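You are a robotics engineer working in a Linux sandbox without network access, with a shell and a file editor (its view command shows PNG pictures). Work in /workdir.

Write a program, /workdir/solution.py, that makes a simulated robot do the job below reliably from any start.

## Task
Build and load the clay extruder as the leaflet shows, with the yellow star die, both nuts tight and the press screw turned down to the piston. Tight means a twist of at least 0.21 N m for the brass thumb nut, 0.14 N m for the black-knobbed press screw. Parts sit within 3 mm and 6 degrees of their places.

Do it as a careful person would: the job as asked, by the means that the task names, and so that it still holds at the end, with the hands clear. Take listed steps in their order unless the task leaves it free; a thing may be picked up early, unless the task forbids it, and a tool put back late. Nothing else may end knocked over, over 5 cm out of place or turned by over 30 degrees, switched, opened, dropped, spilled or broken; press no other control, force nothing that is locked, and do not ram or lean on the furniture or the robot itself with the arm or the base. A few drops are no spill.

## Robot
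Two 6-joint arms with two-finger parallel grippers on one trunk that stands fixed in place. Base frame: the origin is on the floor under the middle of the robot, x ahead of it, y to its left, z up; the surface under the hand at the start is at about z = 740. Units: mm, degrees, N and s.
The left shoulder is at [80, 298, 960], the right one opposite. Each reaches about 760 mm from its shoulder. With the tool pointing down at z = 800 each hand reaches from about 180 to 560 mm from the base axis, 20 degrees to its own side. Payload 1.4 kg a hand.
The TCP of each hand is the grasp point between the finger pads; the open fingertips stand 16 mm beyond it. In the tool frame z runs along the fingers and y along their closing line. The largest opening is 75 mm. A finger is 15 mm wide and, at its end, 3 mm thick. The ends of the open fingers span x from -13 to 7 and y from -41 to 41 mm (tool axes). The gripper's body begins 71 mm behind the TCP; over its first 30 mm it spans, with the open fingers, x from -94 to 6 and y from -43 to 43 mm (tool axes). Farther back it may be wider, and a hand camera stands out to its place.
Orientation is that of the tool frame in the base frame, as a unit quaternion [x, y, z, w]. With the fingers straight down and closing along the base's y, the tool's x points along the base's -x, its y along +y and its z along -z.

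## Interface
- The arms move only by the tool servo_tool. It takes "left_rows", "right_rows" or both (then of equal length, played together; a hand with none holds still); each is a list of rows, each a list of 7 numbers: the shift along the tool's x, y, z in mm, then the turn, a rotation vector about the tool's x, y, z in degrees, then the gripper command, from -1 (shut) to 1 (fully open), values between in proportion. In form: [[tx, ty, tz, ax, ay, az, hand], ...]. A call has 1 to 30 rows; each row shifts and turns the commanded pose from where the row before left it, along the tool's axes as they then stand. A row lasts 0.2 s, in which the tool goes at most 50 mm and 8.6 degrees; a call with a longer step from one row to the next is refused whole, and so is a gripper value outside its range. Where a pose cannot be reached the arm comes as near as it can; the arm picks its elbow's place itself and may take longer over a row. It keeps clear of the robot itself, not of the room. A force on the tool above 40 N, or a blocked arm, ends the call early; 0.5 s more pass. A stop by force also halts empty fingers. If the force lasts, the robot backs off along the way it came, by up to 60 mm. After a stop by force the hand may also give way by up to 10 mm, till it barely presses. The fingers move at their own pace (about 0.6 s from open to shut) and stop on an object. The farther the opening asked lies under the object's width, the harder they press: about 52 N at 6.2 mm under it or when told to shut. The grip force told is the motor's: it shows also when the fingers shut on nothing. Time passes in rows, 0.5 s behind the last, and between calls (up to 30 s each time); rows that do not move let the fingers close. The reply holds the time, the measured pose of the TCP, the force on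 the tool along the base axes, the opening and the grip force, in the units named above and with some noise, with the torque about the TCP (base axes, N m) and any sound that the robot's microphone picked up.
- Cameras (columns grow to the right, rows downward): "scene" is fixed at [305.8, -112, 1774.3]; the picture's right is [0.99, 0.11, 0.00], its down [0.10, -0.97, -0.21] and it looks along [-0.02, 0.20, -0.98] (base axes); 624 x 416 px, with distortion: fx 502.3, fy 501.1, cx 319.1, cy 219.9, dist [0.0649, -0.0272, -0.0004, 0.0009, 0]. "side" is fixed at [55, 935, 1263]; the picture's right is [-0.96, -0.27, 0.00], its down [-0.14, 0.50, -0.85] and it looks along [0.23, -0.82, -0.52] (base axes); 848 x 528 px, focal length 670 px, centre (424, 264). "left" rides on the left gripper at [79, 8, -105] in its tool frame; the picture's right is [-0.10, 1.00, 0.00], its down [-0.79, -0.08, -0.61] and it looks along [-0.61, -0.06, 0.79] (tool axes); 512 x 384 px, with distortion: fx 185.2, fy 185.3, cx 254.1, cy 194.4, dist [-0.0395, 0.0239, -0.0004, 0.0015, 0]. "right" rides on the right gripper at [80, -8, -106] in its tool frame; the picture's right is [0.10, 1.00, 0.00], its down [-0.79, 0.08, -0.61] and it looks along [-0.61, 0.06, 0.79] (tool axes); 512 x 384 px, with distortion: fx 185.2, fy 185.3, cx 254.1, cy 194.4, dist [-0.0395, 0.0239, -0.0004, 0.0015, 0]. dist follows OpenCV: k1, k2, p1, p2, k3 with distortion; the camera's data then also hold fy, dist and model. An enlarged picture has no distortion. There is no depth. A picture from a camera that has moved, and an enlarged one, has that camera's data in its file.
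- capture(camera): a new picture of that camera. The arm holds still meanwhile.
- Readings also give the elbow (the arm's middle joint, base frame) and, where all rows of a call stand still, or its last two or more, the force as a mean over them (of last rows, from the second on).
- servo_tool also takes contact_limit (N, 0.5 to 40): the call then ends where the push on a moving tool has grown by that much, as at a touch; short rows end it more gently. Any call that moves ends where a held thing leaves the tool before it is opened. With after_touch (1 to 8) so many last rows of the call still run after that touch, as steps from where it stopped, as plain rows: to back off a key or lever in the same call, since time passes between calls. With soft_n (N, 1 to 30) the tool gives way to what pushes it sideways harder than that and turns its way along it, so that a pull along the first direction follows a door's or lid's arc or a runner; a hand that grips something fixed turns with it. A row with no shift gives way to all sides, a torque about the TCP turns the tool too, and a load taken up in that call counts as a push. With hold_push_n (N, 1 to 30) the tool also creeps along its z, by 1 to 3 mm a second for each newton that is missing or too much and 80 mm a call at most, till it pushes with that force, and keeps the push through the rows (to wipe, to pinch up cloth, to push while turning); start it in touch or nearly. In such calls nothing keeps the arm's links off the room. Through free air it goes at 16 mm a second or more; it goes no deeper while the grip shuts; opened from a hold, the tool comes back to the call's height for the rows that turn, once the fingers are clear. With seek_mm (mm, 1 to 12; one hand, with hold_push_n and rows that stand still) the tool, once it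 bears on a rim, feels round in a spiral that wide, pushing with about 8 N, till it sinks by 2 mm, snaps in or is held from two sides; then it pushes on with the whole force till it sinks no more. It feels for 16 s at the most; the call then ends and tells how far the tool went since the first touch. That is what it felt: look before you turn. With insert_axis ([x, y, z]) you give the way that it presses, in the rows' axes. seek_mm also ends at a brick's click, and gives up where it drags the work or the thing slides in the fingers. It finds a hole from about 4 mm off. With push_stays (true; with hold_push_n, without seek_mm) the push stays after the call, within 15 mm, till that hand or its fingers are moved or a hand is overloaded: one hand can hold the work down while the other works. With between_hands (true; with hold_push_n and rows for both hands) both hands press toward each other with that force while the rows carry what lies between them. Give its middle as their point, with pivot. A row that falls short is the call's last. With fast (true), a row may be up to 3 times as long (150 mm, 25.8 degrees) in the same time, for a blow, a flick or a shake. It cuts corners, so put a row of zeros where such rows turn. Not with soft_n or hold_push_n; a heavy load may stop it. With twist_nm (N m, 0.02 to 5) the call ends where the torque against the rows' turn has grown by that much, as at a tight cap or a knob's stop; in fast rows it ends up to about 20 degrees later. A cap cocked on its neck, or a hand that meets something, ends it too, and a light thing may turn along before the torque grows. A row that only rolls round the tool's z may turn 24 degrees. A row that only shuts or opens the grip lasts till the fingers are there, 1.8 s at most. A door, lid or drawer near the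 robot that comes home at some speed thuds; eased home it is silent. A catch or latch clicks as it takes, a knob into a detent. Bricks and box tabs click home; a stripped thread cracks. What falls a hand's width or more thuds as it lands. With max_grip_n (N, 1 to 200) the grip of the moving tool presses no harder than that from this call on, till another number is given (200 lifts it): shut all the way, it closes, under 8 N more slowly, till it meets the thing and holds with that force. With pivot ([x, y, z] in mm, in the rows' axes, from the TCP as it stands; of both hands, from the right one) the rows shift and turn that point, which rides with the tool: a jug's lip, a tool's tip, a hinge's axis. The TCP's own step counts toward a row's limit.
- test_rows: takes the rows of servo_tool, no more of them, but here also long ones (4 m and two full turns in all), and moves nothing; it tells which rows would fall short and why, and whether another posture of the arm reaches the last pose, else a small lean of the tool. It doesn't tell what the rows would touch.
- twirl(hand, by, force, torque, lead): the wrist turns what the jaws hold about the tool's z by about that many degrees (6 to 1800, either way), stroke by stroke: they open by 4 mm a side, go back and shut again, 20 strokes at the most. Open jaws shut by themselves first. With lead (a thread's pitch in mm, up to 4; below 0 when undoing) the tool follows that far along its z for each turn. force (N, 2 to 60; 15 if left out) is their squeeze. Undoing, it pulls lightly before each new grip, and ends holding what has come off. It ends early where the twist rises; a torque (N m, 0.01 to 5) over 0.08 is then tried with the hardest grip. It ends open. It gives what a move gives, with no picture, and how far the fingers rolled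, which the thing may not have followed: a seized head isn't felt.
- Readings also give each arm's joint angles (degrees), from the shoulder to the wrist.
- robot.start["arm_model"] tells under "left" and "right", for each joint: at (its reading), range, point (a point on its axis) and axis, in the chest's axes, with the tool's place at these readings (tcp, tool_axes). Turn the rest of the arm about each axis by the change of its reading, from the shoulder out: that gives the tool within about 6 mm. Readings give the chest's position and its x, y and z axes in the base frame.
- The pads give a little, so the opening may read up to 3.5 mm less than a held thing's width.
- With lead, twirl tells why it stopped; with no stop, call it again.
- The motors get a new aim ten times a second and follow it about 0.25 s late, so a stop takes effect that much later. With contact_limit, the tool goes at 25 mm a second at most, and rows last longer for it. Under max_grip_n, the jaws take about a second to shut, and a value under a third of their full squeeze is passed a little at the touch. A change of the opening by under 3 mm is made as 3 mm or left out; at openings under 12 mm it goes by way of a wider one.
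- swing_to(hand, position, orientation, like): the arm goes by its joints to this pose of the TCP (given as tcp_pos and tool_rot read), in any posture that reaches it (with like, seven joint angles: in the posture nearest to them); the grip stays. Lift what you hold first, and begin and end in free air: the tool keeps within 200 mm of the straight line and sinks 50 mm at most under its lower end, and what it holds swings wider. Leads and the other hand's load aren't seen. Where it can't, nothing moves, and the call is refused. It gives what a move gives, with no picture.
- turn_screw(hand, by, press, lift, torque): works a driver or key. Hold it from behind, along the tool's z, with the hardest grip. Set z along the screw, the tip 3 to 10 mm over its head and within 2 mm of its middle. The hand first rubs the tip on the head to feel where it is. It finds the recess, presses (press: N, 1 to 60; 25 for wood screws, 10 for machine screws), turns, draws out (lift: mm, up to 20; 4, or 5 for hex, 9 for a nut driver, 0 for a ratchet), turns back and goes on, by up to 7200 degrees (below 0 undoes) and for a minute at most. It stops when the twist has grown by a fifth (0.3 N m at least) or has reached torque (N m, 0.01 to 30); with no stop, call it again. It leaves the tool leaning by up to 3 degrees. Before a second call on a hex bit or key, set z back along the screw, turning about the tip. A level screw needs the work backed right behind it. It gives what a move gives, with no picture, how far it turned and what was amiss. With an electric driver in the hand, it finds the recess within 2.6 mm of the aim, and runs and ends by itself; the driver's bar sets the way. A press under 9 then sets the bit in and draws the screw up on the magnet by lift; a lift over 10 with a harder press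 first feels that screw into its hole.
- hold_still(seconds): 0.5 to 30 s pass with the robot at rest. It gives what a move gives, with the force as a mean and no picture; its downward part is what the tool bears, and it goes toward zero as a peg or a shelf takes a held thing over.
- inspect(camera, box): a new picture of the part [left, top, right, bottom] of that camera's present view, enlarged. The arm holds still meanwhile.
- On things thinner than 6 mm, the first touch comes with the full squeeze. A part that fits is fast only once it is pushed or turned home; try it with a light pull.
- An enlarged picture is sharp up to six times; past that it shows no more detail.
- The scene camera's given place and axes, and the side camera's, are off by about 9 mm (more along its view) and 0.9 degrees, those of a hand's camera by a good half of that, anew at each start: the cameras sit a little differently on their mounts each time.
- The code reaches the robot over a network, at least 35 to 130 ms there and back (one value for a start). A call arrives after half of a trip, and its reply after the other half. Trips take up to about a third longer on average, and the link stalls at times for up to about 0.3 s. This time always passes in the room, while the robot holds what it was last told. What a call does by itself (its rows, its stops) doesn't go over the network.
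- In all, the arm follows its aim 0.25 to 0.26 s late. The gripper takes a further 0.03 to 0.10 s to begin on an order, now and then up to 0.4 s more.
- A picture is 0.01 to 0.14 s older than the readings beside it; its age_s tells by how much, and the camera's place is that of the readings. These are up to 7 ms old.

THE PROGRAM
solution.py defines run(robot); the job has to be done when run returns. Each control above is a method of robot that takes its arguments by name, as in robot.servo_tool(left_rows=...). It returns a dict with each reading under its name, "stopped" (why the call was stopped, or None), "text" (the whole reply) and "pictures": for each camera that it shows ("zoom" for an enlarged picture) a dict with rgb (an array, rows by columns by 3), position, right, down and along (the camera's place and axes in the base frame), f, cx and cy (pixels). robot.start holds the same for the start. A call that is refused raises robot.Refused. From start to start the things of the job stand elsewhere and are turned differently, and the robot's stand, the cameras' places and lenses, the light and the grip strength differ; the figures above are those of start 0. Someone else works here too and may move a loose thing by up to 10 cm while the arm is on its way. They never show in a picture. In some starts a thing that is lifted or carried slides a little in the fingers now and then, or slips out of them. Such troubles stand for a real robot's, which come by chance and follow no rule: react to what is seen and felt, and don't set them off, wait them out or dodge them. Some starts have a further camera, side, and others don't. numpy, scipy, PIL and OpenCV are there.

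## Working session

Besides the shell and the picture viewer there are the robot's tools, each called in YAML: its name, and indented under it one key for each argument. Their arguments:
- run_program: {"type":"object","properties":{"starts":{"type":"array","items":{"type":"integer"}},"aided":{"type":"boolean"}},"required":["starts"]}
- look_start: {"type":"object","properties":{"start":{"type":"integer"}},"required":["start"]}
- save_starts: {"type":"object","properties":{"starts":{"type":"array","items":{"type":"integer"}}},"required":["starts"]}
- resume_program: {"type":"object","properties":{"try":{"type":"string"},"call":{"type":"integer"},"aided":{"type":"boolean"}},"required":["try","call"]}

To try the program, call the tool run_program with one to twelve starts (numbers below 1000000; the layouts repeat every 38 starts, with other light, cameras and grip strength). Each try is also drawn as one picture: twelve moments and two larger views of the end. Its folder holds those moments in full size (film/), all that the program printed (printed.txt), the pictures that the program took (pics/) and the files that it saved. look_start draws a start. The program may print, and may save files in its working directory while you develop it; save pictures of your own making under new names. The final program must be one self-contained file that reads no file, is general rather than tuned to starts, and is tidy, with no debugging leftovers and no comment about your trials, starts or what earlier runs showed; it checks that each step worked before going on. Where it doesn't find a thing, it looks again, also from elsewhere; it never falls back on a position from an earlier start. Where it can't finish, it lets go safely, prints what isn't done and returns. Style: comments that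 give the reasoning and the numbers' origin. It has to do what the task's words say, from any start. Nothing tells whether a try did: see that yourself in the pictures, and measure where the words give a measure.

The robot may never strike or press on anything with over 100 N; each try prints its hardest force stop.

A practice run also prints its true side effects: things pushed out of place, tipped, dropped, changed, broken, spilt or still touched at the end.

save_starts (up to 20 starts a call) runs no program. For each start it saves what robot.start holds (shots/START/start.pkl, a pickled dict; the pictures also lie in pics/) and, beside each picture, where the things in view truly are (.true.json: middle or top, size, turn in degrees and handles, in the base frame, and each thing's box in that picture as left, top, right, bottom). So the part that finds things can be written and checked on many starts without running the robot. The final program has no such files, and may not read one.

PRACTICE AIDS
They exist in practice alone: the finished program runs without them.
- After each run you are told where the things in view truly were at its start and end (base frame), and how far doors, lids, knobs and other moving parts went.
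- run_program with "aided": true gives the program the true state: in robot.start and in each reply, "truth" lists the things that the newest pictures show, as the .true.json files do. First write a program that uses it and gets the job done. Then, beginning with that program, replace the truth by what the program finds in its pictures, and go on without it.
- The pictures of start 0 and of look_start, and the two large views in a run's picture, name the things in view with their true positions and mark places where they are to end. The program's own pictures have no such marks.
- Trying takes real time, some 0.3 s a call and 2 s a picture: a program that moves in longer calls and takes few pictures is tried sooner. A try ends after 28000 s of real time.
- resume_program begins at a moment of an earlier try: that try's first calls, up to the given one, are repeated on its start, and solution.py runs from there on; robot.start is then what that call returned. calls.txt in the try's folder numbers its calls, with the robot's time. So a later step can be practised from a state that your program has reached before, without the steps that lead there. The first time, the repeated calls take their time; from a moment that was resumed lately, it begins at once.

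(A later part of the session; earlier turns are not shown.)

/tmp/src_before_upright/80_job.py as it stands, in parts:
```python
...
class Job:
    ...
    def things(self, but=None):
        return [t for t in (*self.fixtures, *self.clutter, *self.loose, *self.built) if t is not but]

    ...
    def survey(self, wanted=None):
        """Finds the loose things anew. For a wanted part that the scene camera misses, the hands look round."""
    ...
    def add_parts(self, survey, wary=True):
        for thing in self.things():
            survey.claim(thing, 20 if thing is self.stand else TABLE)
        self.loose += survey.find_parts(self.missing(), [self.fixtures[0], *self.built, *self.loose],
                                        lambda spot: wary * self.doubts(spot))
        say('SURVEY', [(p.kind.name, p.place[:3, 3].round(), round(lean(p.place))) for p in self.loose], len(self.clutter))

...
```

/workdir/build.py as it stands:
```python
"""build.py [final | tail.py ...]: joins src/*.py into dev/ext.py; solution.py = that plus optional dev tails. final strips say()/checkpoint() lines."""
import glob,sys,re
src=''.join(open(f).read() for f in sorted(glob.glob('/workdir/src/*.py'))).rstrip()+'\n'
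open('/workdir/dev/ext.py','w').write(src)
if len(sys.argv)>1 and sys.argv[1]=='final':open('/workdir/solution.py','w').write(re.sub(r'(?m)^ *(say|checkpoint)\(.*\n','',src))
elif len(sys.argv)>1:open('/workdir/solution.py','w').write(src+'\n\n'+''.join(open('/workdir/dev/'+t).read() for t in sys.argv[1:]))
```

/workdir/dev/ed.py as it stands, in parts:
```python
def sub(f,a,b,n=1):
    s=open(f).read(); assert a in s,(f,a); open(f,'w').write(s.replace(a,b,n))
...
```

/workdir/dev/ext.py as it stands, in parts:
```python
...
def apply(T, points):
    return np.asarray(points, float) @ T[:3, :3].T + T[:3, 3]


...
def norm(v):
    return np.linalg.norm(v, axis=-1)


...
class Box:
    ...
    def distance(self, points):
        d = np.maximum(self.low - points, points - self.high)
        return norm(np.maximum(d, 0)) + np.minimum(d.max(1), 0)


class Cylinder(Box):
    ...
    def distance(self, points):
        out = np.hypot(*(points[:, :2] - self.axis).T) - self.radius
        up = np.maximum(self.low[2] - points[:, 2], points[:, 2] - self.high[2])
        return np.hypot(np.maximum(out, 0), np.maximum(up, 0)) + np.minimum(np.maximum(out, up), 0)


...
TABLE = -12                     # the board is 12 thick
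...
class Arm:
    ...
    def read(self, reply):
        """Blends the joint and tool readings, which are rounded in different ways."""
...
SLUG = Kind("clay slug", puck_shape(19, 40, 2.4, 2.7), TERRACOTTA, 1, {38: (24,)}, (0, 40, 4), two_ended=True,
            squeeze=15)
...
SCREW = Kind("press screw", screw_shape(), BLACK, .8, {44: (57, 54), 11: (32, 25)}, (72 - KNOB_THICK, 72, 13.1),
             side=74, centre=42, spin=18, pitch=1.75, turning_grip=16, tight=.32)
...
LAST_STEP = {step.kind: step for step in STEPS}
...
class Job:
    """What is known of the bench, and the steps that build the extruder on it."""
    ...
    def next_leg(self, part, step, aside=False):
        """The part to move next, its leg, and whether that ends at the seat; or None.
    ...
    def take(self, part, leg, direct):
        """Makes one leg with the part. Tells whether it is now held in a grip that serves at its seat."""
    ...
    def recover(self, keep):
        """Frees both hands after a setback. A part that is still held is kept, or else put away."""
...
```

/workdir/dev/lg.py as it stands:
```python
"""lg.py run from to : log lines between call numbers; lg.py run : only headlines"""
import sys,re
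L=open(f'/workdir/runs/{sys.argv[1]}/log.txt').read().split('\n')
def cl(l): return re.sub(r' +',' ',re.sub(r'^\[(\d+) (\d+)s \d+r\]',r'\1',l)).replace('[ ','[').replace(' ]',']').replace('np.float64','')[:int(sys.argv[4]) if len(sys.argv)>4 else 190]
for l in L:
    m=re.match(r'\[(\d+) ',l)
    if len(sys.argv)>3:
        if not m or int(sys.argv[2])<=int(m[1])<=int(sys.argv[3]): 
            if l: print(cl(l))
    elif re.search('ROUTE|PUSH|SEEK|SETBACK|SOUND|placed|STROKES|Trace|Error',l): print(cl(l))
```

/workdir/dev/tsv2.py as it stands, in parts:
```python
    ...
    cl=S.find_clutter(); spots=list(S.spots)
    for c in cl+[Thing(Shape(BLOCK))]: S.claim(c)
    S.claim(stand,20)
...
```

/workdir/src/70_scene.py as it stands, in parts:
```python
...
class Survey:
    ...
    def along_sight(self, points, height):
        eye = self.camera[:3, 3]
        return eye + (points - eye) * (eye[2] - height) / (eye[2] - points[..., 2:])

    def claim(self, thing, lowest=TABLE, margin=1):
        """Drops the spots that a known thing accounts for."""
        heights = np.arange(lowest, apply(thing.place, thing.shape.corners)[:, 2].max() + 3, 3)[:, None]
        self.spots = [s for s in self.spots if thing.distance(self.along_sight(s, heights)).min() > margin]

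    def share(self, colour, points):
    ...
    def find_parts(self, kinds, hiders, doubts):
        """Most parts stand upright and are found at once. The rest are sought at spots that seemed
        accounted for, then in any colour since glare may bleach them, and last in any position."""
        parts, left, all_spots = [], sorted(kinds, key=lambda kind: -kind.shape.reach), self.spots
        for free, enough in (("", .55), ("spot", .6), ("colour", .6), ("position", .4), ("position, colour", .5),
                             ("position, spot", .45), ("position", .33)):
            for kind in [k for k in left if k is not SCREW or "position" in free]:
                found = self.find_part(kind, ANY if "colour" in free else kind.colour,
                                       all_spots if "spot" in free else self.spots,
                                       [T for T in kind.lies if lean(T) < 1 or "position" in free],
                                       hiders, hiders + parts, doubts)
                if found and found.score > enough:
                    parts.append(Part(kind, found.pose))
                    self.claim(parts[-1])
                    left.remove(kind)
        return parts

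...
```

```bash
cd /workdir; python3 - <<'E'
exec(open('/workdir/dev/ed.py').read())
sub('70_scene.py','''        parts, left, all_spots = [], sorted(kinds, key=lambda kind: -kind.shape.reach), self.spots
''','''        parts, left, all_spots = [], sorted(kinds, key=lambda kind: -kind.shape.reach), self.spots
        for thing in hiders:
            self.claim(thing)
''')
sub('70_scene.py','''    def claim(self, thing, lowest=TABLE, margin=1):
        """Drops the spots that a known thing accounts for."""
        heights = np.arange(lowest, apply(thing.place, thing.shape.corners)[:, 2].max() + 3, 3)[:, None]
        self.spots = [s for s in self.spots if thing.distance(self.along_sight(s, heights)).min() > margin]
''','''    def claim(self, thing):
        """Drops the spots that a known thing accounts for. On the stand's plate a part may lie."""
        lowest = 20 if thing is self.stand else TABLE
        heights = np.arange(lowest, apply(thing.place, thing.shape.corners)[:, 2].max() + 3, 3)[:, None]
        self.spots = [s for s in self.spots if thing.distance(self.along_sight(s, heights)).min() > 1]
''')
sub('80_job.py','''        for thing in self.things():
            survey.claim(thing, 20 if thing is self.stand else TABLE)
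''','''        for thing in (*self.fixtures[1:], *self.clutter):
            survey.claim(thing)
''')
E
grep -n "claim(" src/*.py dev/*.py | cut -c1-150
sed -i 's/    for c in cl+\[Thing(Shape(BLOCK))\]: S.claim(c)/    for c in cl: S.claim(c)/; /^    S.claim(stand,20)$/d' dev/tsv2.py
python3 build.py t_common.py t_run.py; time python3 dev/tsv2.py runs/052_start{32,29,30,33}/sv_1[0-9].pkl 2>&1 | sed -E 's/ (holder|yoke|barrel|spacer|tile|slug|die|piston|nut):[0-9.]+\/[0-9]+//g' | cut -c1-200
```

```text
src/70_scene.py:131:    def claim(self, thing):
src/70_scene.py:165:            self.claim(thing)
src/70_scene.py:175:                    self.claim(parts[-1])
src/80_job.py:196:            survey.claim(thing)
dev/ext.py:1625:    def claim(self, thing, lowest=TABLE, margin=1):
dev/ext.py:1666:                    self.claim(parts[-1])
dev/ext.py:1888:            survey.claim(thing, 20 if thing is self.stand else TABLE)
dev/tsv.py:12:    for c in cl+[Thing(Shape(BLOCK))]: S.claim(c)
dev/tsv.py:13:    S.claim(stand,20); n1=len(S.spots); out=[]
dev/tsv2.py:13:    for c in cl+[Thing(Shape(BLOCK))]: S.claim(c)
dev/tsv2.py:14:    S.claim(stand,20)
052_start32/sv_15.pkl 12 DIFF [('press screw', array([  28., -159.,    0.]))] screw:0.55/41
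052_start29/sv_15.pkl 12 DIFF [] screw:0.37/20
052_start30/sv_15.pkl 12 DIFF [] screw:0.40/26
052_start33/sv_15.pkl 12 DIFF [] screw:0.38/21
real	1m21.198s
user	1m20.316s
sys	0m0.470s
```

```bash
cd /workdir; python3 dev/lg.py 052_start30 270 300 220 | grep -v "change\|drift"; sed -n '280,292p' runs/052_start30/calls.txt | cut -c1-330; cat src/60_plan.py | sed -n 105,147p
```

```text
272 CHECKPOINT barrel
274 ROUTE clay slug left 4.79 38 [-5. 0. 40.75 0. -30. 0.] [-4.44 2.35 133.96] True
276 measure clay slug 0.51 107.4 [0.89 0.06 0.14] 0.14
277 settled 0 [1. -1.21 0.47 0.07 -0.11 0.17]
283 settled 4 [-1.14 -0.57 -0.28 0.39 -0.01 0.03]
284 gripped 38 37.2 [1.15 -0.52 -0.34 -0.35 -0.03 0.17]
288 SOUND ['heard: thud']
288 TEXT stopped in row 6 (left hand): the held thing left the tool; the commanded pose is now the measured one
288 SETBACK the left arm was stopped: stopped in row 6 (left hand): the held thing left the tool; the commanded pose is now the measured one
280 417.1 s servo_tool
281 418.2 s servo_tool
282 419.1 s servo_tool
283 420.0 s servo_tool
284 422.2 s servo_tool
285 423.9 s servo_tool
286 425.4 s servo_tool
287 426.8 s servo_tool
288 430.9 s servo_tool
289 432.0 s servo_tool
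290 433.1 s servo_tool
291 437.2 s servo_tool
292 437.3 s inspect
        self.grips, self.widths = inv(part.place)[None], np.array([width])
        self.weight, self.alike = part.kind.weight, part.kind.alike


def best_attitude(sites):
    """The cost and the tool poses of the easiest attitude that serves at all the sites, or None."""
    while True:
        totals = sum(site.costs for site in sites) / len(sites)
        at = np.unravel_index(totals.argmin(), totals.shape)
        if totals[at] == np.inf:
            return None
        untested = [site for site in sites if not site.tested[at]]
        if not untested:
            return totals[at], [site.tools[at] for site in sites]
        untested[0].test(*at)


def free_path(arm, goal, things, held=None, margin=20):
    """Waypoints to the goal that keep the margin, or near the ends what room the ends have."""
    ends = np.array([arm.q, goal])
    gaps = np.array([gap(arm, q, things, held=held) for q in ends])

    def clear(a, b):
        line = np.linspace(a, b, int(abs(b - a).max() / 1.5) + 2)
        for q in line[np.random.default_rng(0).permutation(len(line))]:
            needed = min(margin, (gaps - 2 + .7 * abs(q - ends).max(1)).min())
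            if gap(arm, q, things, held=held, enough=margin) < needed:
                return False
        return True

    if clear(*ends):
        return [goal]
    # Leaning the upper arm back and raising the forearm takes the hand up and in.
    lifts = [size * np.array(way) for size in (0, 4, 8, 13, 20, 30, 45)
             for way in ((0, -1, 0, 1, 0, 0), (0, -1, 1, 0, 0, 0), (0, -.3, -.7, 1, 0, 0), (0, -1, 0, 0, 0, 0))][3:]
    lifts += list(np.random.default_rng(0).normal(size=(24, 6)) * (6, 15, 15, 15, 10, 10))
    vias = [[q + lift for lift in lifts if room(q + lift) > 1 and clear(q, q + lift)] for q in ends]
    pairs = [(a, b) for a in vias[0] for b in vias[1]]
    for a, b in sorted(pairs, key=lambda pair: norm(pair - ends).sum()):
        if clear(a, b):
            return [a, b, goal]
    raise Setback("no free way was found")
```

```bash
cd /workdir; cat src/40_arm.py
```

```text
# ------------------------------------------------------------------- the arms

# The links' lengths and the joints' ranges are those of robot.start["arm_model"].
SHOULDERS = {"left": shift(60, 300, 960), "right": shift(60, -300, 960)}
UPPER, FORE, WRIST, HAND = 264, (245, 0, 60), 74, (-44, 0, -166.3)
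LOWEST = np.array([-140, -88, -66, -178, -88, -118.])
HIGHEST = np.array([140, 118, 85, -2, 88, 118.])
STRAIGHT = -76.2        # the elbow's angle with the arm at full stretch
DOWN = Ry(180)
PADS = (0, 0, 10)       # the middle of the finger pads, in the tool's frame


def links(q):
    """The frames of the six joints and of the tool, from the shoulder's frame."""
    frames = [Rz(q[0])]
    for step in (shift(20) @ Ry(q[1]), shift(z=UPPER) @ Ry(q[2]), shift(*FORE) @ Ry(q[3]),
                 shift(z=-WRIST) @ Rx(q[4]), Rz(q[5]), shift(*HAND) @ DOWN):
        frames.append(frames[-1] @ step)
    return np.array(frames)


def joint_axes(frames):
    return frames[np.arange(6), :3, [2, 1, 1, 1, 0, 2]]


def jacobian_at(frames, T):
    """The twist of T, in its own axes, for a degree of each joint."""
    axes = joint_axes(frames)
    sweep = np.radians(np.cross(axes, T[:3, 3] - frames[:6, :3, 3]))
    return np.c_[sweep @ T[:3, :3], axes @ T[:3, :3]].T


def joints_for(T):
    """The joint angles for a tool pose or a stack of them; not a number beyond reach."""
    axes = T[..., :3, :3] @ DOWN[:3, :3]
    wrist = T[..., :3, 3] - axes @ HAND
    swing = np.arctan2(wrist[..., 1], wrist[..., 0])
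    c, s = np.cos(swing)[..., None], np.sin(swing)[..., None]
    out, side = c * axes[..., 0, :] + s * axes[..., 1, :], c * axes[..., 1, :] - s * axes[..., 0, :]
    pitch = np.arctan2(out[..., 2], axes[..., 2, 2])
    x = norm(wrist[..., :2]) - 20 + WRIST * np.sin(pitch)
    z = wrist[..., 2] + WRIST * np.cos(pitch)
    fore = norm(FORE)
    cosine = (x * x + z * z - UPPER ** 2 - fore ** 2) / (2 * UPPER * fore)
    bend = np.arccos(np.where(abs(cosine) < 1, cosine, np.nan))
    shoulder = np.arctan2(x, z) - np.arctan2(fore * np.sin(bend), UPPER + fore * cosine)
    elbow = bend - np.arctan2(FORE[0], FORE[2])
    return np.degrees(np.stack([swing, shoulder, elbow, pitch - shoulder - elbow,
                                -np.arcsin(np.clip(side[..., 2], -1, 1)),
                                np.arctan2(side[..., 0], side[..., 1])], -1))


def room(q):
    """How far the joints are from the nearest end of their ranges; negative beyond reach."""
    return np.nan_to_num(np.minimum(q - LOWEST, HIGHEST - q).min(-1), nan=-99)


def weight_torques(frames):
    """The torques (N m) of the links' weight, from rough masses (kg) of an arm of this size."""
    at, axes = frames[:, :3, 3], joint_axes(frames)
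    masses = np.array([1.3, 1, .45, .4, .35, .6])
    places = np.array([(at[1] + at[2]) / 2, (at[2] + at[3]) / 2, at[3], at[4],
                       *apply(frames[6], [(-44, 0, -130), (-35, 0, -75)])])
    borne = np.array([2, 3, 3, 4, 5, 6]) > np.arange(6)[:, None]
    moments = (borne * masses) @ places - (borne @ masses)[:, None] * at[:6]
    return (np.cross(moments, [0, 0, -9.81e-3]) * axes).sum(1)


class Calibration:
    """Where an arm truly is for given readings.

    Five groups of six numbers explain the difference to about 0.3 mm: the joints'
    zero errors, their sag per N m of weight, their flex per degree that they trail
    the command, and twists of the shoulder and of the camera on its mount.
    """
    USUAL = np.r_[np.zeros(6), 0, .04, 0, .3, .7, 0, .35, .06, .04, .06, .22, .15, np.zeros(12)]
    SIGMA = np.r_[np.full(6, 2.5), .01, .03, .03, .25, .4, .1, .12, .05, .05, .08, .1, .1,
                  15, 15, 15, 1.2, 1.2, 1.2, 6, 6, 8, .6, .6, .6]
    REST = spread(.35, .08)     # what the model leaves unexplained at the camera

    def __init__(self, shoulder, mount):
        self.given_shoulder, self.given_mount = shoulder, mount
        self.values, self.cov = self.USUAL.copy(), np.diag(self.SIGMA ** 2)
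        self.records = []
        self.update()

    def update(self):
        self.zero, self.sag, self.flex, at_shoulder, at_mount = self.values.reshape(5, 6)
        self.shoulder = self.given_shoulder @ twist(at_shoulder)
        self.mount = self.given_mount @ twist(at_mount)

    def error(self, q, trail):
        return self.zero + self.sag * weight_torques(links(q)) + self.flex * trail

    def frames(self, q, trail):
        return self.shoulder @ links(q + self.error(q, trail))

    def camera(self, q, trail):
        """The camera's pose, and its twist for a unit of each value."""
        frames = self.frames(q, trail)
        camera = frames[6] @ self.mount
        joints = jacobian_at(frames, camera)
        return camera, np.hstack([joints, joints * weight_torques(links(q)), joints * trail,
                                  adjoint(inv(camera) @ self.shoulder), np.eye(6)])

    def learn(self, q, trail, camera, information):
        """Adds a measured camera pose and solves again, distrusting those that disagree."""
        information = information @ np.linalg.inv(np.eye(6) + self.REST @ information)
        self.records.append((q, trail, camera, information))
        for attempt in range(3):
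            total = np.diag(self.SIGMA ** -2.)
            pull = total @ (self.USUAL - self.values)
            for q, trail, camera, information in self.records:
                model, slopes = self.camera(q, trail)
                miss = untwist(inv(model) @ camera)
                weight = 1 / (1 + (miss @ information @ miss) / 30) if attempt else 1
                total += weight * slopes.T @ information @ slopes
                pull += weight * slopes.T @ information @ miss
            self.cov = np.linalg.inv(total)
            self.values = self.values + self.cov @ pull
            self.update()


class Arm:
    """One arm, steered by its joint readings so that the true tool gets where it should."""

    # How far (degrees) friction leaves each joint behind its command, as measured in free air.
    FRICTION = np.array([.2, .65, .45, .5, .45, .45])
    STIFFNESS = np.array([80, 80, 80, 10, 10, 10])      # N m a radian, measured under a known weight

    def __init__(self, robot, name):
        self.robot, self.name = robot, name
        self.read(robot.start)
        self.command, self.opening, self.held = self.q.copy(), 75., None
        read_tool = SHOULDERS[name] @ links(self.q)[6]
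        mount = inv(read_tool) @ camera_place(robot.start["pictures"][name])
        self.model = Calibration(SHOULDERS[name], mount)
        self.lag = np.array([-self.FRICTION, self.FRICTION])    # after a move down, and up
        self.failures = []      # tool poses at which something went wrong

    def read(self, reply):
        """Blends the joint and tool readings, which are rounded in different ways."""
        self.reply = {key[len(self.name) + 1:]: v for key, v in reply.items() if key.startswith(self.name)}
        j, side = self.reply["joint angles"], 1 if self.name == "left" else -1
        q = np.array([-side * j[0], j[1], j[3] - 90, j[4] - 90, side * (j[5] - 90), side * j[6]])
        frames = SHOULDERS[self.name] @ links(q)
        tool = pose(Rotation.from_quat(self.reply["tool_rot"]).as_matrix(), self.reply["tcp_pos"])
        noise = np.repeat([.1, .06], 3)
        slopes = jacobian_at(frames, frames[6]) / noise[:, None]
        miss = untwist(inv(frames[6]) @ tool) / noise
        self.q = q + np.linalg.solve(slopes.T @ slopes + np.eye(6) / .04 ** 2, slopes.T @ miss)

    @property
    def width(self):
        return self.reply["grip_width"]

    def grips(self, width):
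        """Whether the shut fingers hold something that wide. The pads give by up to
        3.5 mm, and a fingertip may bear on the hub of a nut or knob."""
        return -3.5 < self.width - width < 5

    @property
    def trail(self):
        return self.q - self.command

    @property
    def tool(self):
        return self.model.frames(self.q, self.trail)[6]

    def rough_joints(self, T):
        return joints_for(inv(self.model.shoulder) @ T) - self.model.zero

    def joints(self, T):
        """The readings at which the true tool is at T."""
        q = self.rough_joints(T)
        if room(q) < -3:
            raise Setback("a pose is out of reach")
        return q + self.model.zero - self.model.error(q, self.trail)

    def behind(self, T, length):
        """The pose T drawn back along the fingers, by that length or as far as the arm reaches."""
        while length > 0 and room(self.rough_joints(T @ shift(z=-length))) < 3:
            length -= 3
        return T @ shift(z=-length)

    def strain(self, q):
        """A cost for postures near the joints' ends, with a bent wrist or a stretched elbow.

        Pictures show that a nearly stretched elbow is straighter than it reads, by about the
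        wrist's zero error over the sine of its bend. Under 13 degrees the arm sways and falls short.
        """
        bend = q[..., 2] - STRAIGHT
        bend = bend - max(self.model.zero[3], 0) / np.sin(np.radians(bend))
        cost = (np.maximum(15 - room(q), 0) / 6) ** 2 + (q[..., 4] / 45) ** 2 + (q[..., 5] / 120) ** 2
        return np.where((room(q) > 4) & (bend > 13), cost + (np.maximum(46 - bend, 0) / 17) ** 2, np.inf)

    def send(self, commands, **options):
        """Plays one row for each set of joint commands."""
        grip = float(np.clip(self.opening / 37.5 - 1, -1, 1))
        for first in range(0, len(commands), 30):
            batch = np.clip(commands[first:first + 30], LOWEST + .3, HIGHEST - .3)
            tools = [links(q)[6] for q in (self.command, *batch)]
            rows = [[*map(float, untwist(inv(a) @ b)), grip] for a, b in zip(tools, tools[1:])]
            try:
                reply = self.robot.servo_tool(**{self.name + "_rows": rows}, **options)
            except self.robot.Refused as refusal:
                raise Setback(f"a move was refused: {refusal}") from None
            self.read(reply)
            self.command = np.array(batch[-1])
            if reply["stopped"]:
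                self.command, self.lag = self.q.copy(), self.lag - self.lag.mean(0)
                if "left the tool" in reply["stopped"]:
                    self.held = None
                raise Setback(f"the {self.name} arm was stopped: {reply['stopped']}")
            if "out of reach" in reply["text"]:
                return self.restart()

    def restart(self):
        """Rows go on from the robot's own command, which is unknown once it has cut a move short.
        A swing to where the hand already is makes it known again."""
        self.command, self.lag = self.q.copy(), self.lag - self.lag.mean(0)
        with suppress(self.robot.Refused):
            self.read(self.robot.swing_to(hand=self.name, position=self.reply["tcp_pos"],
                                          orientation=self.reply["tool_rot"], like=self.reply["joint angles"]))

    def bend(self, q, force, at):
        """How far the command must lead for a force at a point given in the tool's frame."""
        frames = self.model.shoulder @ links(q)
        slopes = jacobian_at(frames, pose(at=apply(frames[6], at)))[:3]
        return np.degrees(np.degrees(slopes.T @ force) / 1000 / self.STIFFNESS)

    def lead(self, q, step):
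        """The command that ends a step of the joints at q, against friction and the load.

        Every move comes with a tremor of some tenths of a degree. A joint that is to
        stay is commanded to the middle of its friction band, where that can't shift it.
        """
        share = np.clip(step / .3, -1, 1) * np.where(abs(step) > 1, 1, .85)
        command = q + self.lag.mean(0) + share * (self.lag[1] - self.lag[0]) / 2
        if self.held:
            command += self.bend(q, (0, 0, self.held.kind.weight), self.held.middle)
        return command

    def follow(self, waypoints, pace=35, push=0, **options):
        """Goes through the waypoints (readings) at a pace in mm a row, eased in and out."""
        steps = np.diff([self.q, *waypoints], axis=0)
        path = [self.command] + [self.lead(q, step) + self.bend(q, (0, 0, -push), PADS)
                                 for q, step in zip(waypoints, steps)]
        fine = np.vstack([np.linspace(a, b, int(abs(b - a).max() / 2) + 1, endpoint=False)
                          for a, b in zip(path, path[1:])] + [path[-1]])
        tools = [links(q)[6] for q in fine]
        moves = np.array([untwist(inv(a) @ b) for a, b in zip(tools, tools[1:])])
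        effort = np.maximum(norm(moves[:, :3]) / pace, norm(moves[:, 3:]) / np.clip(pace / 2, 3, 7))
        done = np.r_[0, np.cumsum(effort + 1e-9)]
        n = int(np.ceil(done[-1] + min(2, 2 * done[-1])))
        speed = np.minimum(np.minimum(np.arange(n), np.arange(n)[::-1]) + 1, 3)
        at = np.cumsum(speed) / speed.sum() * done[-1]
        commands = list(np.transpose([np.interp(at, done, column) for column in fine.T]))
        # The robot takes itself for blocked if a call ends with the tool 30 mm from its command.
        # With a load, the lead against friction is therefore taken back once the arm has arrived.
        if self.held and norm((links(path[-1]) - links(waypoints[-1]))[6, :3, 3]) > 20:
            commands += [path[-1], path[-1], self.lead(waypoints[-1], np.zeros(6))]
        self.send(commands, **options)

    def go(self, goal, pace=35):
        """One move through free air, from which the joints' present friction is learnt."""
        step = goal - self.q
        self.follow([goal], pace)
        short, far = np.clip(goal - self.q, -1, 1), abs(step) > 1
        self.lag += short * np.where(far, np.where([step < 0, step > 0], .55, .15), .25)
        band = np.clip((self.lag[1] - self.lag[0]) / 2, .4 * self.FRICTION, 2 * self.FRICTION)
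        self.lag = np.clip(self.lag.mean(0), -2, 2) + [-band, band]
        say('   BLOCKED goal', goal, 'q', self.q, 'command', self.command, 'lag', self.lag.ravel()) if norm((links(goal) - links(self.q))[6, :3, 3]) > 16 else 0
        if norm((links(goal) - links(self.q))[6, :3, 3]) > 16:
            raise Setback(f"something is in the {self.name} hand's way")

    def axes_at(self, T):
        """Level axes at T, with x along the arm's reach, in which direction it is least exact."""
        way = (T - self.model.shoulder)[:2, 3]
        return shift(*T[:3, 3]) @ Rz(np.degrees(np.arctan2(way[1], way[0])))

    def settle(self, T, within, point=np.eye(4), tries=6):
        """Corrects until the point (a pose in the tool's frame) is where T puts it: within
        so much along the reach, across it and in height, and turned by less than a degree."""
        scale = 1 / np.r_[within, 1.5, 1.5, 1]
        for attempt in range(tries + 1):
            here = self.axes_at(self.tool @ point)
            miss = untwist(inv(here) @ T @ inv(self.tool) @ here) * scale
            if norm(miss) < 1 or attempt == tries:
                break
            goal = self.joints(T)
            if norm(miss / scale) < 6:
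                slopes = jacobian_at(self.model.frames(self.q, self.trail), here)
                goal = self.q + fewest_steps(slopes * scale[:, None], miss)
            self.go(goal, pace=12)
        say('    settled', attempt, miss / scale)
        return norm(miss) < 1

    def bear(self, T, force, at, rows=3):
        """Moves in touch with something: to T, pushing with the force at a point of the tool's frame."""
        goal = self.joints(T)
        command = self.lead(goal, goal - self.q) + self.bend(goal, force, at)
        self.send(np.linspace(self.command, command, rows + 1)[1:])

    def twist_on(self, point, step):
        """The clockwise torque (N m) that the hand puts on an upright axis through the point.

        The joints are springs, so their lag tells it more finely than the force reading.
        """
        slopes = jacobian_at(self.model.frames(self.q, self.trail), pose(at=point))
        slopes[:3] = np.degrees(slopes[:3]) / 1000
        lag = np.radians(self.lead(self.q, step) - self.command)
        compliance = slopes.T / self.STIFFNESS[:, None] / np.radians(.3)
        prior = np.diag(np.array([3, 3, 3, .08, .08, 2]) ** -2.)
        return np.linalg.solve(compliance.T @ compliance + prior, compliance.T @ lag / np.radians(.3))

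    def relax(self):
        """Takes away what push is left, so that the hand stays put when it lets go."""
        self.send(np.linspace(self.command, self.q + self.lag.mean(0), 3)[1:])

    def grip(self, opening, **options):
        self.opening = opening
        self.send([self.command], **options)

    def look(self, hiders, *regions):
        """Pictures of the regions, each some points or None for the whole view, once the arm is at rest."""
        for _ in range(4):
            camera, slopes = self.model.camera(self.q, self.trail)
            views = [zoom(self.robot, self.name, r if r is None else apply(inv(camera), r)) for r in regions]
            last_read = SHOULDERS[self.name] @ links(self.q)[6] @ self.model.given_mount
            say('    drift', untwist(inv(last_read) @ views[-1].place)) if norm(untwist(inv(last_read) @ views[-1].place)[:3]) > .5 else 0
            if norm((views[-1].place - last_read)[:3, 3]) < 1:
                break
            self.read(self.robot.hold_still(seconds=.5))
        doubt = 3 * (slopes @ self.model.cov @ slopes.T + self.model.REST)
        return Sight(views, camera, doubt, [*hiders, Thing(finger_shape(round(self.width)), self.tool)])


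def fewest_steps(slopes, miss):
    """Joint steps that remove most of a miss. Each joint that moves stops a little
    off (the sigmas below, in degrees), so only those worth that risk take part."""
    risk = norm(slopes.T * np.array([.08, .2, .25, .2, .12, .15])[:, None]) ** 2
    best, least = np.zeros(6), np.inf
    for subset in range(1, 64):
        used = np.array([subset >> j & 1 for j in range(6)], bool)
        A = slopes[:, used]
        step = np.linalg.solve(A.T @ A + np.diag(risk[used]), A.T @ miss)
        cost = norm(miss - A @ step) ** 2 + risk[used] @ (1 + step ** 2)
        if cost < least and abs(step).min() > .06:
            best, least = np.zeros(6), cost
            best[used] = step
    return best
```

```bash
cd /workdir; for r in 036 040 046 047 050 052; do for d in runs/${r}_start*; do awk -v d=$d '/ROUTE/{last=$0; n=$1} /SETBACK.*(left the tool|slipped out)/{split(last,a," "); print d, $1, "after", n, a[3],a[4],a[5], substr($0,index($0,"SETBACK")+8,60)}' <(python3 dev/lg.py $(basename $d) 2>/dev/null); done; grep -l "Not done" runs/${r}_start*/printed.txt; done 2>/dev/null | cut -c1-170
```

```text
runs/036_start14 989 after 961 press screw right the right arm was stopped: stopped in row 4 (right hand): th
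runs/036_start39 241 after 225 barrel left 1.0 the left arm was stopped: stopped in row 6 (left hand): the 
runs/036_start7 881 after 854 press screw right the right arm was stopped: stopped in row 5 (right hand): th
runs/036_start6/printed.txt
runs/040_start44 302 after 294 clay slug left the left arm was stopped: stopped in row 4 (left hand): the 
runs/040_start44 303 after 294 clay slug left the left arm was stopped: stopped in row 1 (left hand): the 
runs/040_start44 508 after 496 yoke left 8.76 the left arm was stopped: stopped in row 1 (left hand): the 
runs/040_start45 863 after 848 press screw right the right arm was stopped: stopped in row 4 (right hand): th
runs/040_start46 207 after 198 barrel left 0.48 the left arm was stopped: stopped in row 4 (left hand): the 
runs/040_start49 792 after 771 press screw left the left arm was stopped: stopped in row 4 (left hand): the 
runs/040_start6 491 after 480 clay slug left the left arm was stopped: stopped in row 7 (left hand): the 
runs/040_start6 513 after 505 clay slug left the left arm was stopped: stopped in row 4 (left hand): the 
runs/040_start43/printed.txt
runs/040_start44/printed.txt
runs/040_start6/printed.txt
runs/046_start77 833 after 822 press screw left the left arm was stopped: stopped in row 4 (left hand): the 
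runs/046_start79 789 after 779 press screw right the right arm was stopped: stopped in row 5 (right hand): th
runs/046_start85 330 after 315 clay slug left the left arm was stopped: stopped in row 4 (left hand): the 
runs/046_start90 161 after 131 die holder left the left arm was stopped: stopped in row 6 (left hand): the 
runs/046_start90/printed.txt
runs/047_start125 795 after 780 press screw left the left arm was stopped: stopped in row 8 (left hand): the 
runs/047_start20 269 after 260 clay slug left the left arm was stopped: stopped in row 4 (left hand): the 
runs/047_start20 803 after 790 press screw right the right arm was stopped: stopped in row 7 (right hand): th
runs/047_start26 1130 after 1114 press screw right the right arm was stopped: stopped in row 4 (right hand): th
runs/047_start129/printed.txt
runs/047_start23/printed.txt
runs/047_start25/printed.txt
runs/050_start121 799 after 790 press screw right the right arm was stopped: stopped in row 6 (right hand): th
runs/050_start23 786 after 774 press screw left the left arm was stopped: stopped in row 4 (left hand): the 
runs/050_start64 205 after 188 yellow star die the left arm was stopped: stopped in row 3 (left hand): the 
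runs/050_start59/printed.txt
runs/052_start30 288 after 274 clay slug left the left arm was stopped: stopped in row 6 (left hand): the 
runs/052_start31 172 after 163 die holder left the left arm was stopped: stopped in row 4 (left hand): the 
runs/052_start30/printed.txt
runs/052_start32/printed.txt
```

```bash
cd /workdir; cat dev/t_x.py; cat dev/t_run.py; cat dev/t_common.py | head -80; for s in 040_start44:294:303 046_start85:315:331 047_start20:260:270 040_start6:480:514; do IFS=: read a b c <<<$s; echo $a; python3 dev/lg.py $a $b $c 150 | grep -v "change\|drift\|settled" | head -16; done
```

```text
LAST = 1
_fin = Job.finish
def fin(self):
    _fin(self)
    self.survey()
    for part in self.loose:
        if part.kind is SCREW:
            things = [*self.fixtures, *self.clutter, self.stand, *self.stack_before(STEPS[-1])]
            way = self.route(part, STEPS[-1], things)
            print('screw', apply(part.place, SCREW.head).round(), way and (round(way[0].cost, 1), SCREW.widths[way[0].grip], way[1]), len(self.cleared))
Job.finish = fin
NAMES = {'tile': TILE, 'holder': HOLDER, 'star': DIE, 'barrel': BARREL, 'slug': SLUG, 'piston': PISTON, 'spacer': SPACER, 'yoke': YOKE, 'nut': NUT, 'screw': SCREW}
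_Survey = Survey.__init__
def sv_init(self, views, camera, stand):
    if ROB[0]: pickle.dump(dict(views=[(cv2.imencode('.png', v.rgb)[1], v.f, v.centre) for v in views], camera=camera, stand=stand.place), open(f'sv_{ROB[0].n}.pkl', 'wb'))
    _Survey(self, views, camera, stand)
Survey.__init__ = sv_init
_locate = locate
def locate(sight, kind, spot, lies, stand, on_top=True, **k):
    if on_top:
        keep, SAVEFITS[0] = SAVEFITS[0], False
        try: return _locate(sight, kind, spot, lies, stand, on_top, **k)
        finally: SAVEFITS[0] = keep
    return _locate(sight, kind, spot, lies, stand, on_top, **k)
_carry = Job.carry_out
LAST = 12
def carry(self, number, step):
    if number <= getattr(self, 'done', 0): return True
    if number > LAST: return False
    ok = _carry(self, number, step)
    if ok: self.done = number; checkpoint(self, step.kind.name)
    return ok
Job.carry_out = carry
_run = run
def run(robot):
    job = restore(robot); robot = ROB[0]
    if job is not None:
        Job.__new__ = lambda cls, *a: job; Job.__init__ = lambda s, r: None; Job.prepare = lambda s: None
    try: _run(robot)
    except Exception: say(traceback.format_exc()); print('CRASH')
    say('END')
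# ======================================================= dev helpers
SEEN = set()
import re, pickle, time, os, sys, json, traceback
cv2.setNumThreads(1)
np.set_printoptions(precision=2, suppress=True, linewidth=200)
class Counted:
    def __init__(s, robot, n=0): s.r = robot; s.start = robot.start; s.n = n; s.t = 0; s.last = robot.start; s.Refused = robot.Refused; s.truth = robot.start.get('truth')
    def __getattr__(s, k):
        f = getattr(s.r, k)
        def g(**a):
            out = f(**a); s.n += 1; s.t = out.get('time_s', s.t); s.last = out; s.truth = out.get('truth', s.truth)
            if 'sound' in out['text'].lower() or 'hear' in out['text'].lower(): say('SOUND', [l for l in out['text'].split('\n') if 'sound' in l.lower() or 'hear' in l.lower()])
            for l in out['text'].split('\n'):
                key = re.sub(r'[-\d., ]+', '', l)
                if key not in SEEN and s.n > 20 and ':' not in l[:22] or re.search('short|reach|limit|posture', l): say('   TEXT', l[:200])
                SEEN.add(key)
            return out
        return g
ROB = [None]; T0 = time.time()
LOG = open('log.txt', 'w') if os.path.basename(os.getcwd())[:1].isdigit() else sys.stdout
def say(*a):
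    r = ROB[0]
    print(f'[{r.n} {r.t:.0f}s {time.time() - T0:.0f}r]' if r else '', *[round(float(x), 2) if isinstance(x, float) else x for x in a], file=LOG, flush=True)
NFIT = [0]
_find = Sight.find
def overlay(sight, shape, T, but, text, guess=None):
    ims = []
    for v in sight.views:
        im = v.rgb[..., ::-1].copy()
        for X, col in ((guess, (255, 0, 255)), (T, (0, 255, 0))):
            if X is None: continue
            C = inv(sight.camera) @ X
            for u in v.project(apply(C, sight.visible(shape, C, but)[::1 if X is T else 3, :3])):
                if abs(u).max() < 5000: cv2.circle(im, tuple(np.round(u * 8).astype(int)), 7, col, -1, cv2.LINE_AA, 3)
        ims.append(im)
    im = np.hstack(ims[-2:]); cv2.putText(im, text, (4, 18), 0, .6, (0, 255, 255), 2)
    return im
SAVEFITS = [True]
def find_dbg(self, shape, guess, cov, but=None, wide=False):
    f = _find(self, shape, guess, cov, but, wide)
    if ROB[0] and SAVEFITS[0]:
        os.makedirs('fits', exist_ok=True); NFIT[0] += 1
        name = 'bench' if shape is BENCH else 'stand' if shape is STAND else next((k.name.split()[-1] for k in globals().values() if isinstance(k, Kind) and k.shape is shape), 'other')
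        cv2.imwrite(f'fits/{ROB[0].n:04d}_{NFIT[0]}_{name}.jpg', overlay(self, shape, f.pose, but, f'{ROB[0].n} {name} {f.score:.2f} n{f.count}', guess))
        if name not in ('bench',): pickle.dump(dict(n=ROB[0].n, nv=len(self.views), camera=self.camera, doubt=self.doubt, guess=guess, cov=cov, hid=[(h.shape.solids and [(type(s).__name__, vars(s)) for s in h.shape.solids], h.place) for h in self.hiders if h is not but], fit=tuple(f), name=name, views=[(cv2.imencode('.png', v.rgb)[1], v.f, v.centre) for v in self.views[-1:]]), open(f'fits/{ROB[0].n:04d}_{NFIT[0]}_{name}.pkl', 'wb'))
    return f
Sight.find = find_dbg
_learn = Calibration.learn
def learn_dbg(self, q, trail, camera, information):
    if ROB[0]: say('  cam miss', untwist(inv(self.camera(q, trail)[0] @ inv(self.mount)) @ camera @ inv(self.mount)))
    _learn(self, q, trail, camera, information)
Calibration.learn = learn_dbg
class Pk(pickle.Pickler):
    def persistent_id(s, o):
        if isinstance(o, Counted): return 'robot'
        if isinstance(o, (Kind, Shape, Thing)):
            for k, v in globals().items():
                if v is o: return k
                if isinstance(v, (Kind, Thing)) and v.shape is o: return k + '.shape'
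        if isinstance(o, type) and globals().get(o.__name__) is o: return o.__name__
class Upk(pickle.Unpickler):
    def persistent_load(s, k): return ROB[0] if k == 'robot' else eval(k)
def checkpoint(job, tag):
    with open(f'ck_{ROB[0].n}.pkl', 'wb') as f: Pk(f).dump((job, ROB[0].n, ROB[0].start))
    say('CHECKPOINT', tag)
def restore(robot):
    """resume: dev/resume.txt names the checkpoint file"""
    ROB[0] = Counted(robot)
    if robot.start.get('time_s', 1) == 0: return None
    job, n, start = Upk(open(open('/workdir/dev/resume.txt').read().strip(), 'rb')).load()
    ROB[0].n = n; ROB[0].start = start
    return job

def dump(L):
    """saves the sights of a seek, with the truth, for offline tests"""
    job = L['self']; ss = [dict(views=[(cv2.imencode('.png', v.rgb)[1], v.f, v.centre) for v in s.views], camera=s.camera, doubt=s.doubt, hiders=s.hiders) for s in L['sights']]
    with open(f'seek_{ROB[0].n}.pkl', 'wb') as f: Pk(f).dump((dict(job=job, sights=ss, spots=L['spots'], kind=L['kind'], fits=[tuple(f) for f in L['fits']], truth=ROB[0].truth), ROB[0].n, None))
    return ''
040_start44
294 ROUTE clay slug left 4.35 38 [-3.83 0. 40.92 0. -22.5 0.] [-3.78 2.13 133.29] True
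296 measure clay slug 0.56 110.2 [0.2 1. 0.17] 0.11
300 gripped 38 37.4 [-0.39 -0.02 0.81 0.01 -0.27 0.04]
302 TEXT stopped in row 4 (left hand): the held thing left the tool; the commanded pose is now the measured one
302 SETBACK the left arm was stopped: stopped in row 4 (left hand): the held thing left the tool; the commanded pose is now the measured one
303 SETBACK the left arm was stopped: stopped in row 1 (left hand): the held thing left the tool; the commanded pose is now the measured one
046_start85
315 ROUTE clay slug left 3.6 38 [-1.31 0. 40.39 0. -7.5 0.] [-0.21 0.94 132.56] True
317 measure clay slug 0.57 103.9 [0.33 -1.47 -0.27] 0.25
327 gripped 38 37.4 [0.75 -0.72 1.22 -0.05 0.37 0.02]
330 TEXT stopped in row 4 (left hand): the held thing left the tool; the commanded pose is now the measured one
330 SETBACK the left arm was stopped: stopped in row 4 (left hand): the held thing left the tool; the commanded pose is now the measured one
047_start20
260 ROUTE clay slug left 8.12 38 [7.07 0. 39.56 0. 45. 0.] [0.05 7.39 131.51] True
262 measure clay slug 0.64 103.2 [-0.58 -0.87 -0.1] 89.61
267 gripped 38 37.1 [-1.21 -0.21 1.07 -0.53 -0.5 0.15]
269 TEXT stopped in row 4 (left hand): the held thing left the tool; the commanded pose is now the measured one
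269 SETBACK the left arm was stopped: stopped in row 4 (left hand): the held thing left the tool; the commanded pose is now the measured one
040_start6
480 ROUTE clay slug left 4.34 38 [-3.83 0. 40.92 0. -22.5 0.] [-5.71 0.46 133.65] True
482 measure clay slug 0.68 107.4 [-1.84 -0.56 -0.17] 0.09
487 gripped 38 37.6 [-1.16 -1.12 -0.21 0.03 -0.07 0.15]
491 TEXT stopped in row 7 (left hand): the held thing left the tool; the commanded pose is now the measured one
491 SETBACK the left arm was stopped: stopped in row 7 (left hand): the held thing left the tool; the commanded pose is now the measured one
505 SURVEY [('yoke', array([-40., -191., 0.]), 0), ('spacer', array([55., 230., 0.]), 1), ('spacer', array([55., 160., 0.]), 1), ('piston', array([-11
505 ROUTE clay slug left 4.56 38 [-3.83 0. 40.92 0. -22.5 0.] [-6.23 -1.45 133.65] True
507 measure clay slug 0.67 108.8 [-1.43 -0.28 -0.36] 0.05
511 gripped 38 37.3 [-0.04 -1.23 0.69 -0.23 0.11 0.03]
513 SETBACK the left arm was stopped: stopped in row 4 (left hand): the held thing left the tool; the commanded pose is now the measured one
```

```bash
cd /workdir; cat > dev/t_x.py <<'E'
LAST = 0
_prep = Job.prepare
def prep(self):
    _prep(self)
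    for kind, squeeze in ((SLUG, 200), (SCREW, 200)):
        kind.squeeze = squeeze
        part = next(p for p in self.loose if p.kind is kind)
        for _ in range(3):
            way = self.next_leg(part, LAST_STEP[kind], aside=True)
            if not way: print('no way', kind.name); break
            try:
                n = len(self.loose)
                self.take(*way); print(kind.name, 'moved', way[0].place[:3, 3].round(), [a.reply['grasp_force'] for a in self.arms])
                if norm(way[0].place[:3, 3] - way[1].start[:3, 3]) > 60: break
            except Setback as e:
                print(kind.name, e); self.recover(keep=False); break
Job.prepare = prep
E
python3 build.py t_common.py t_run.py t_x.py; rm -rf runs/046_start*/pics runs/046_start*/fits runs/047_start*/pics runs/047_start*/fits; df -h . | tail -1
```

```text
/dev/vda        252G   48G   34G  59% /
```

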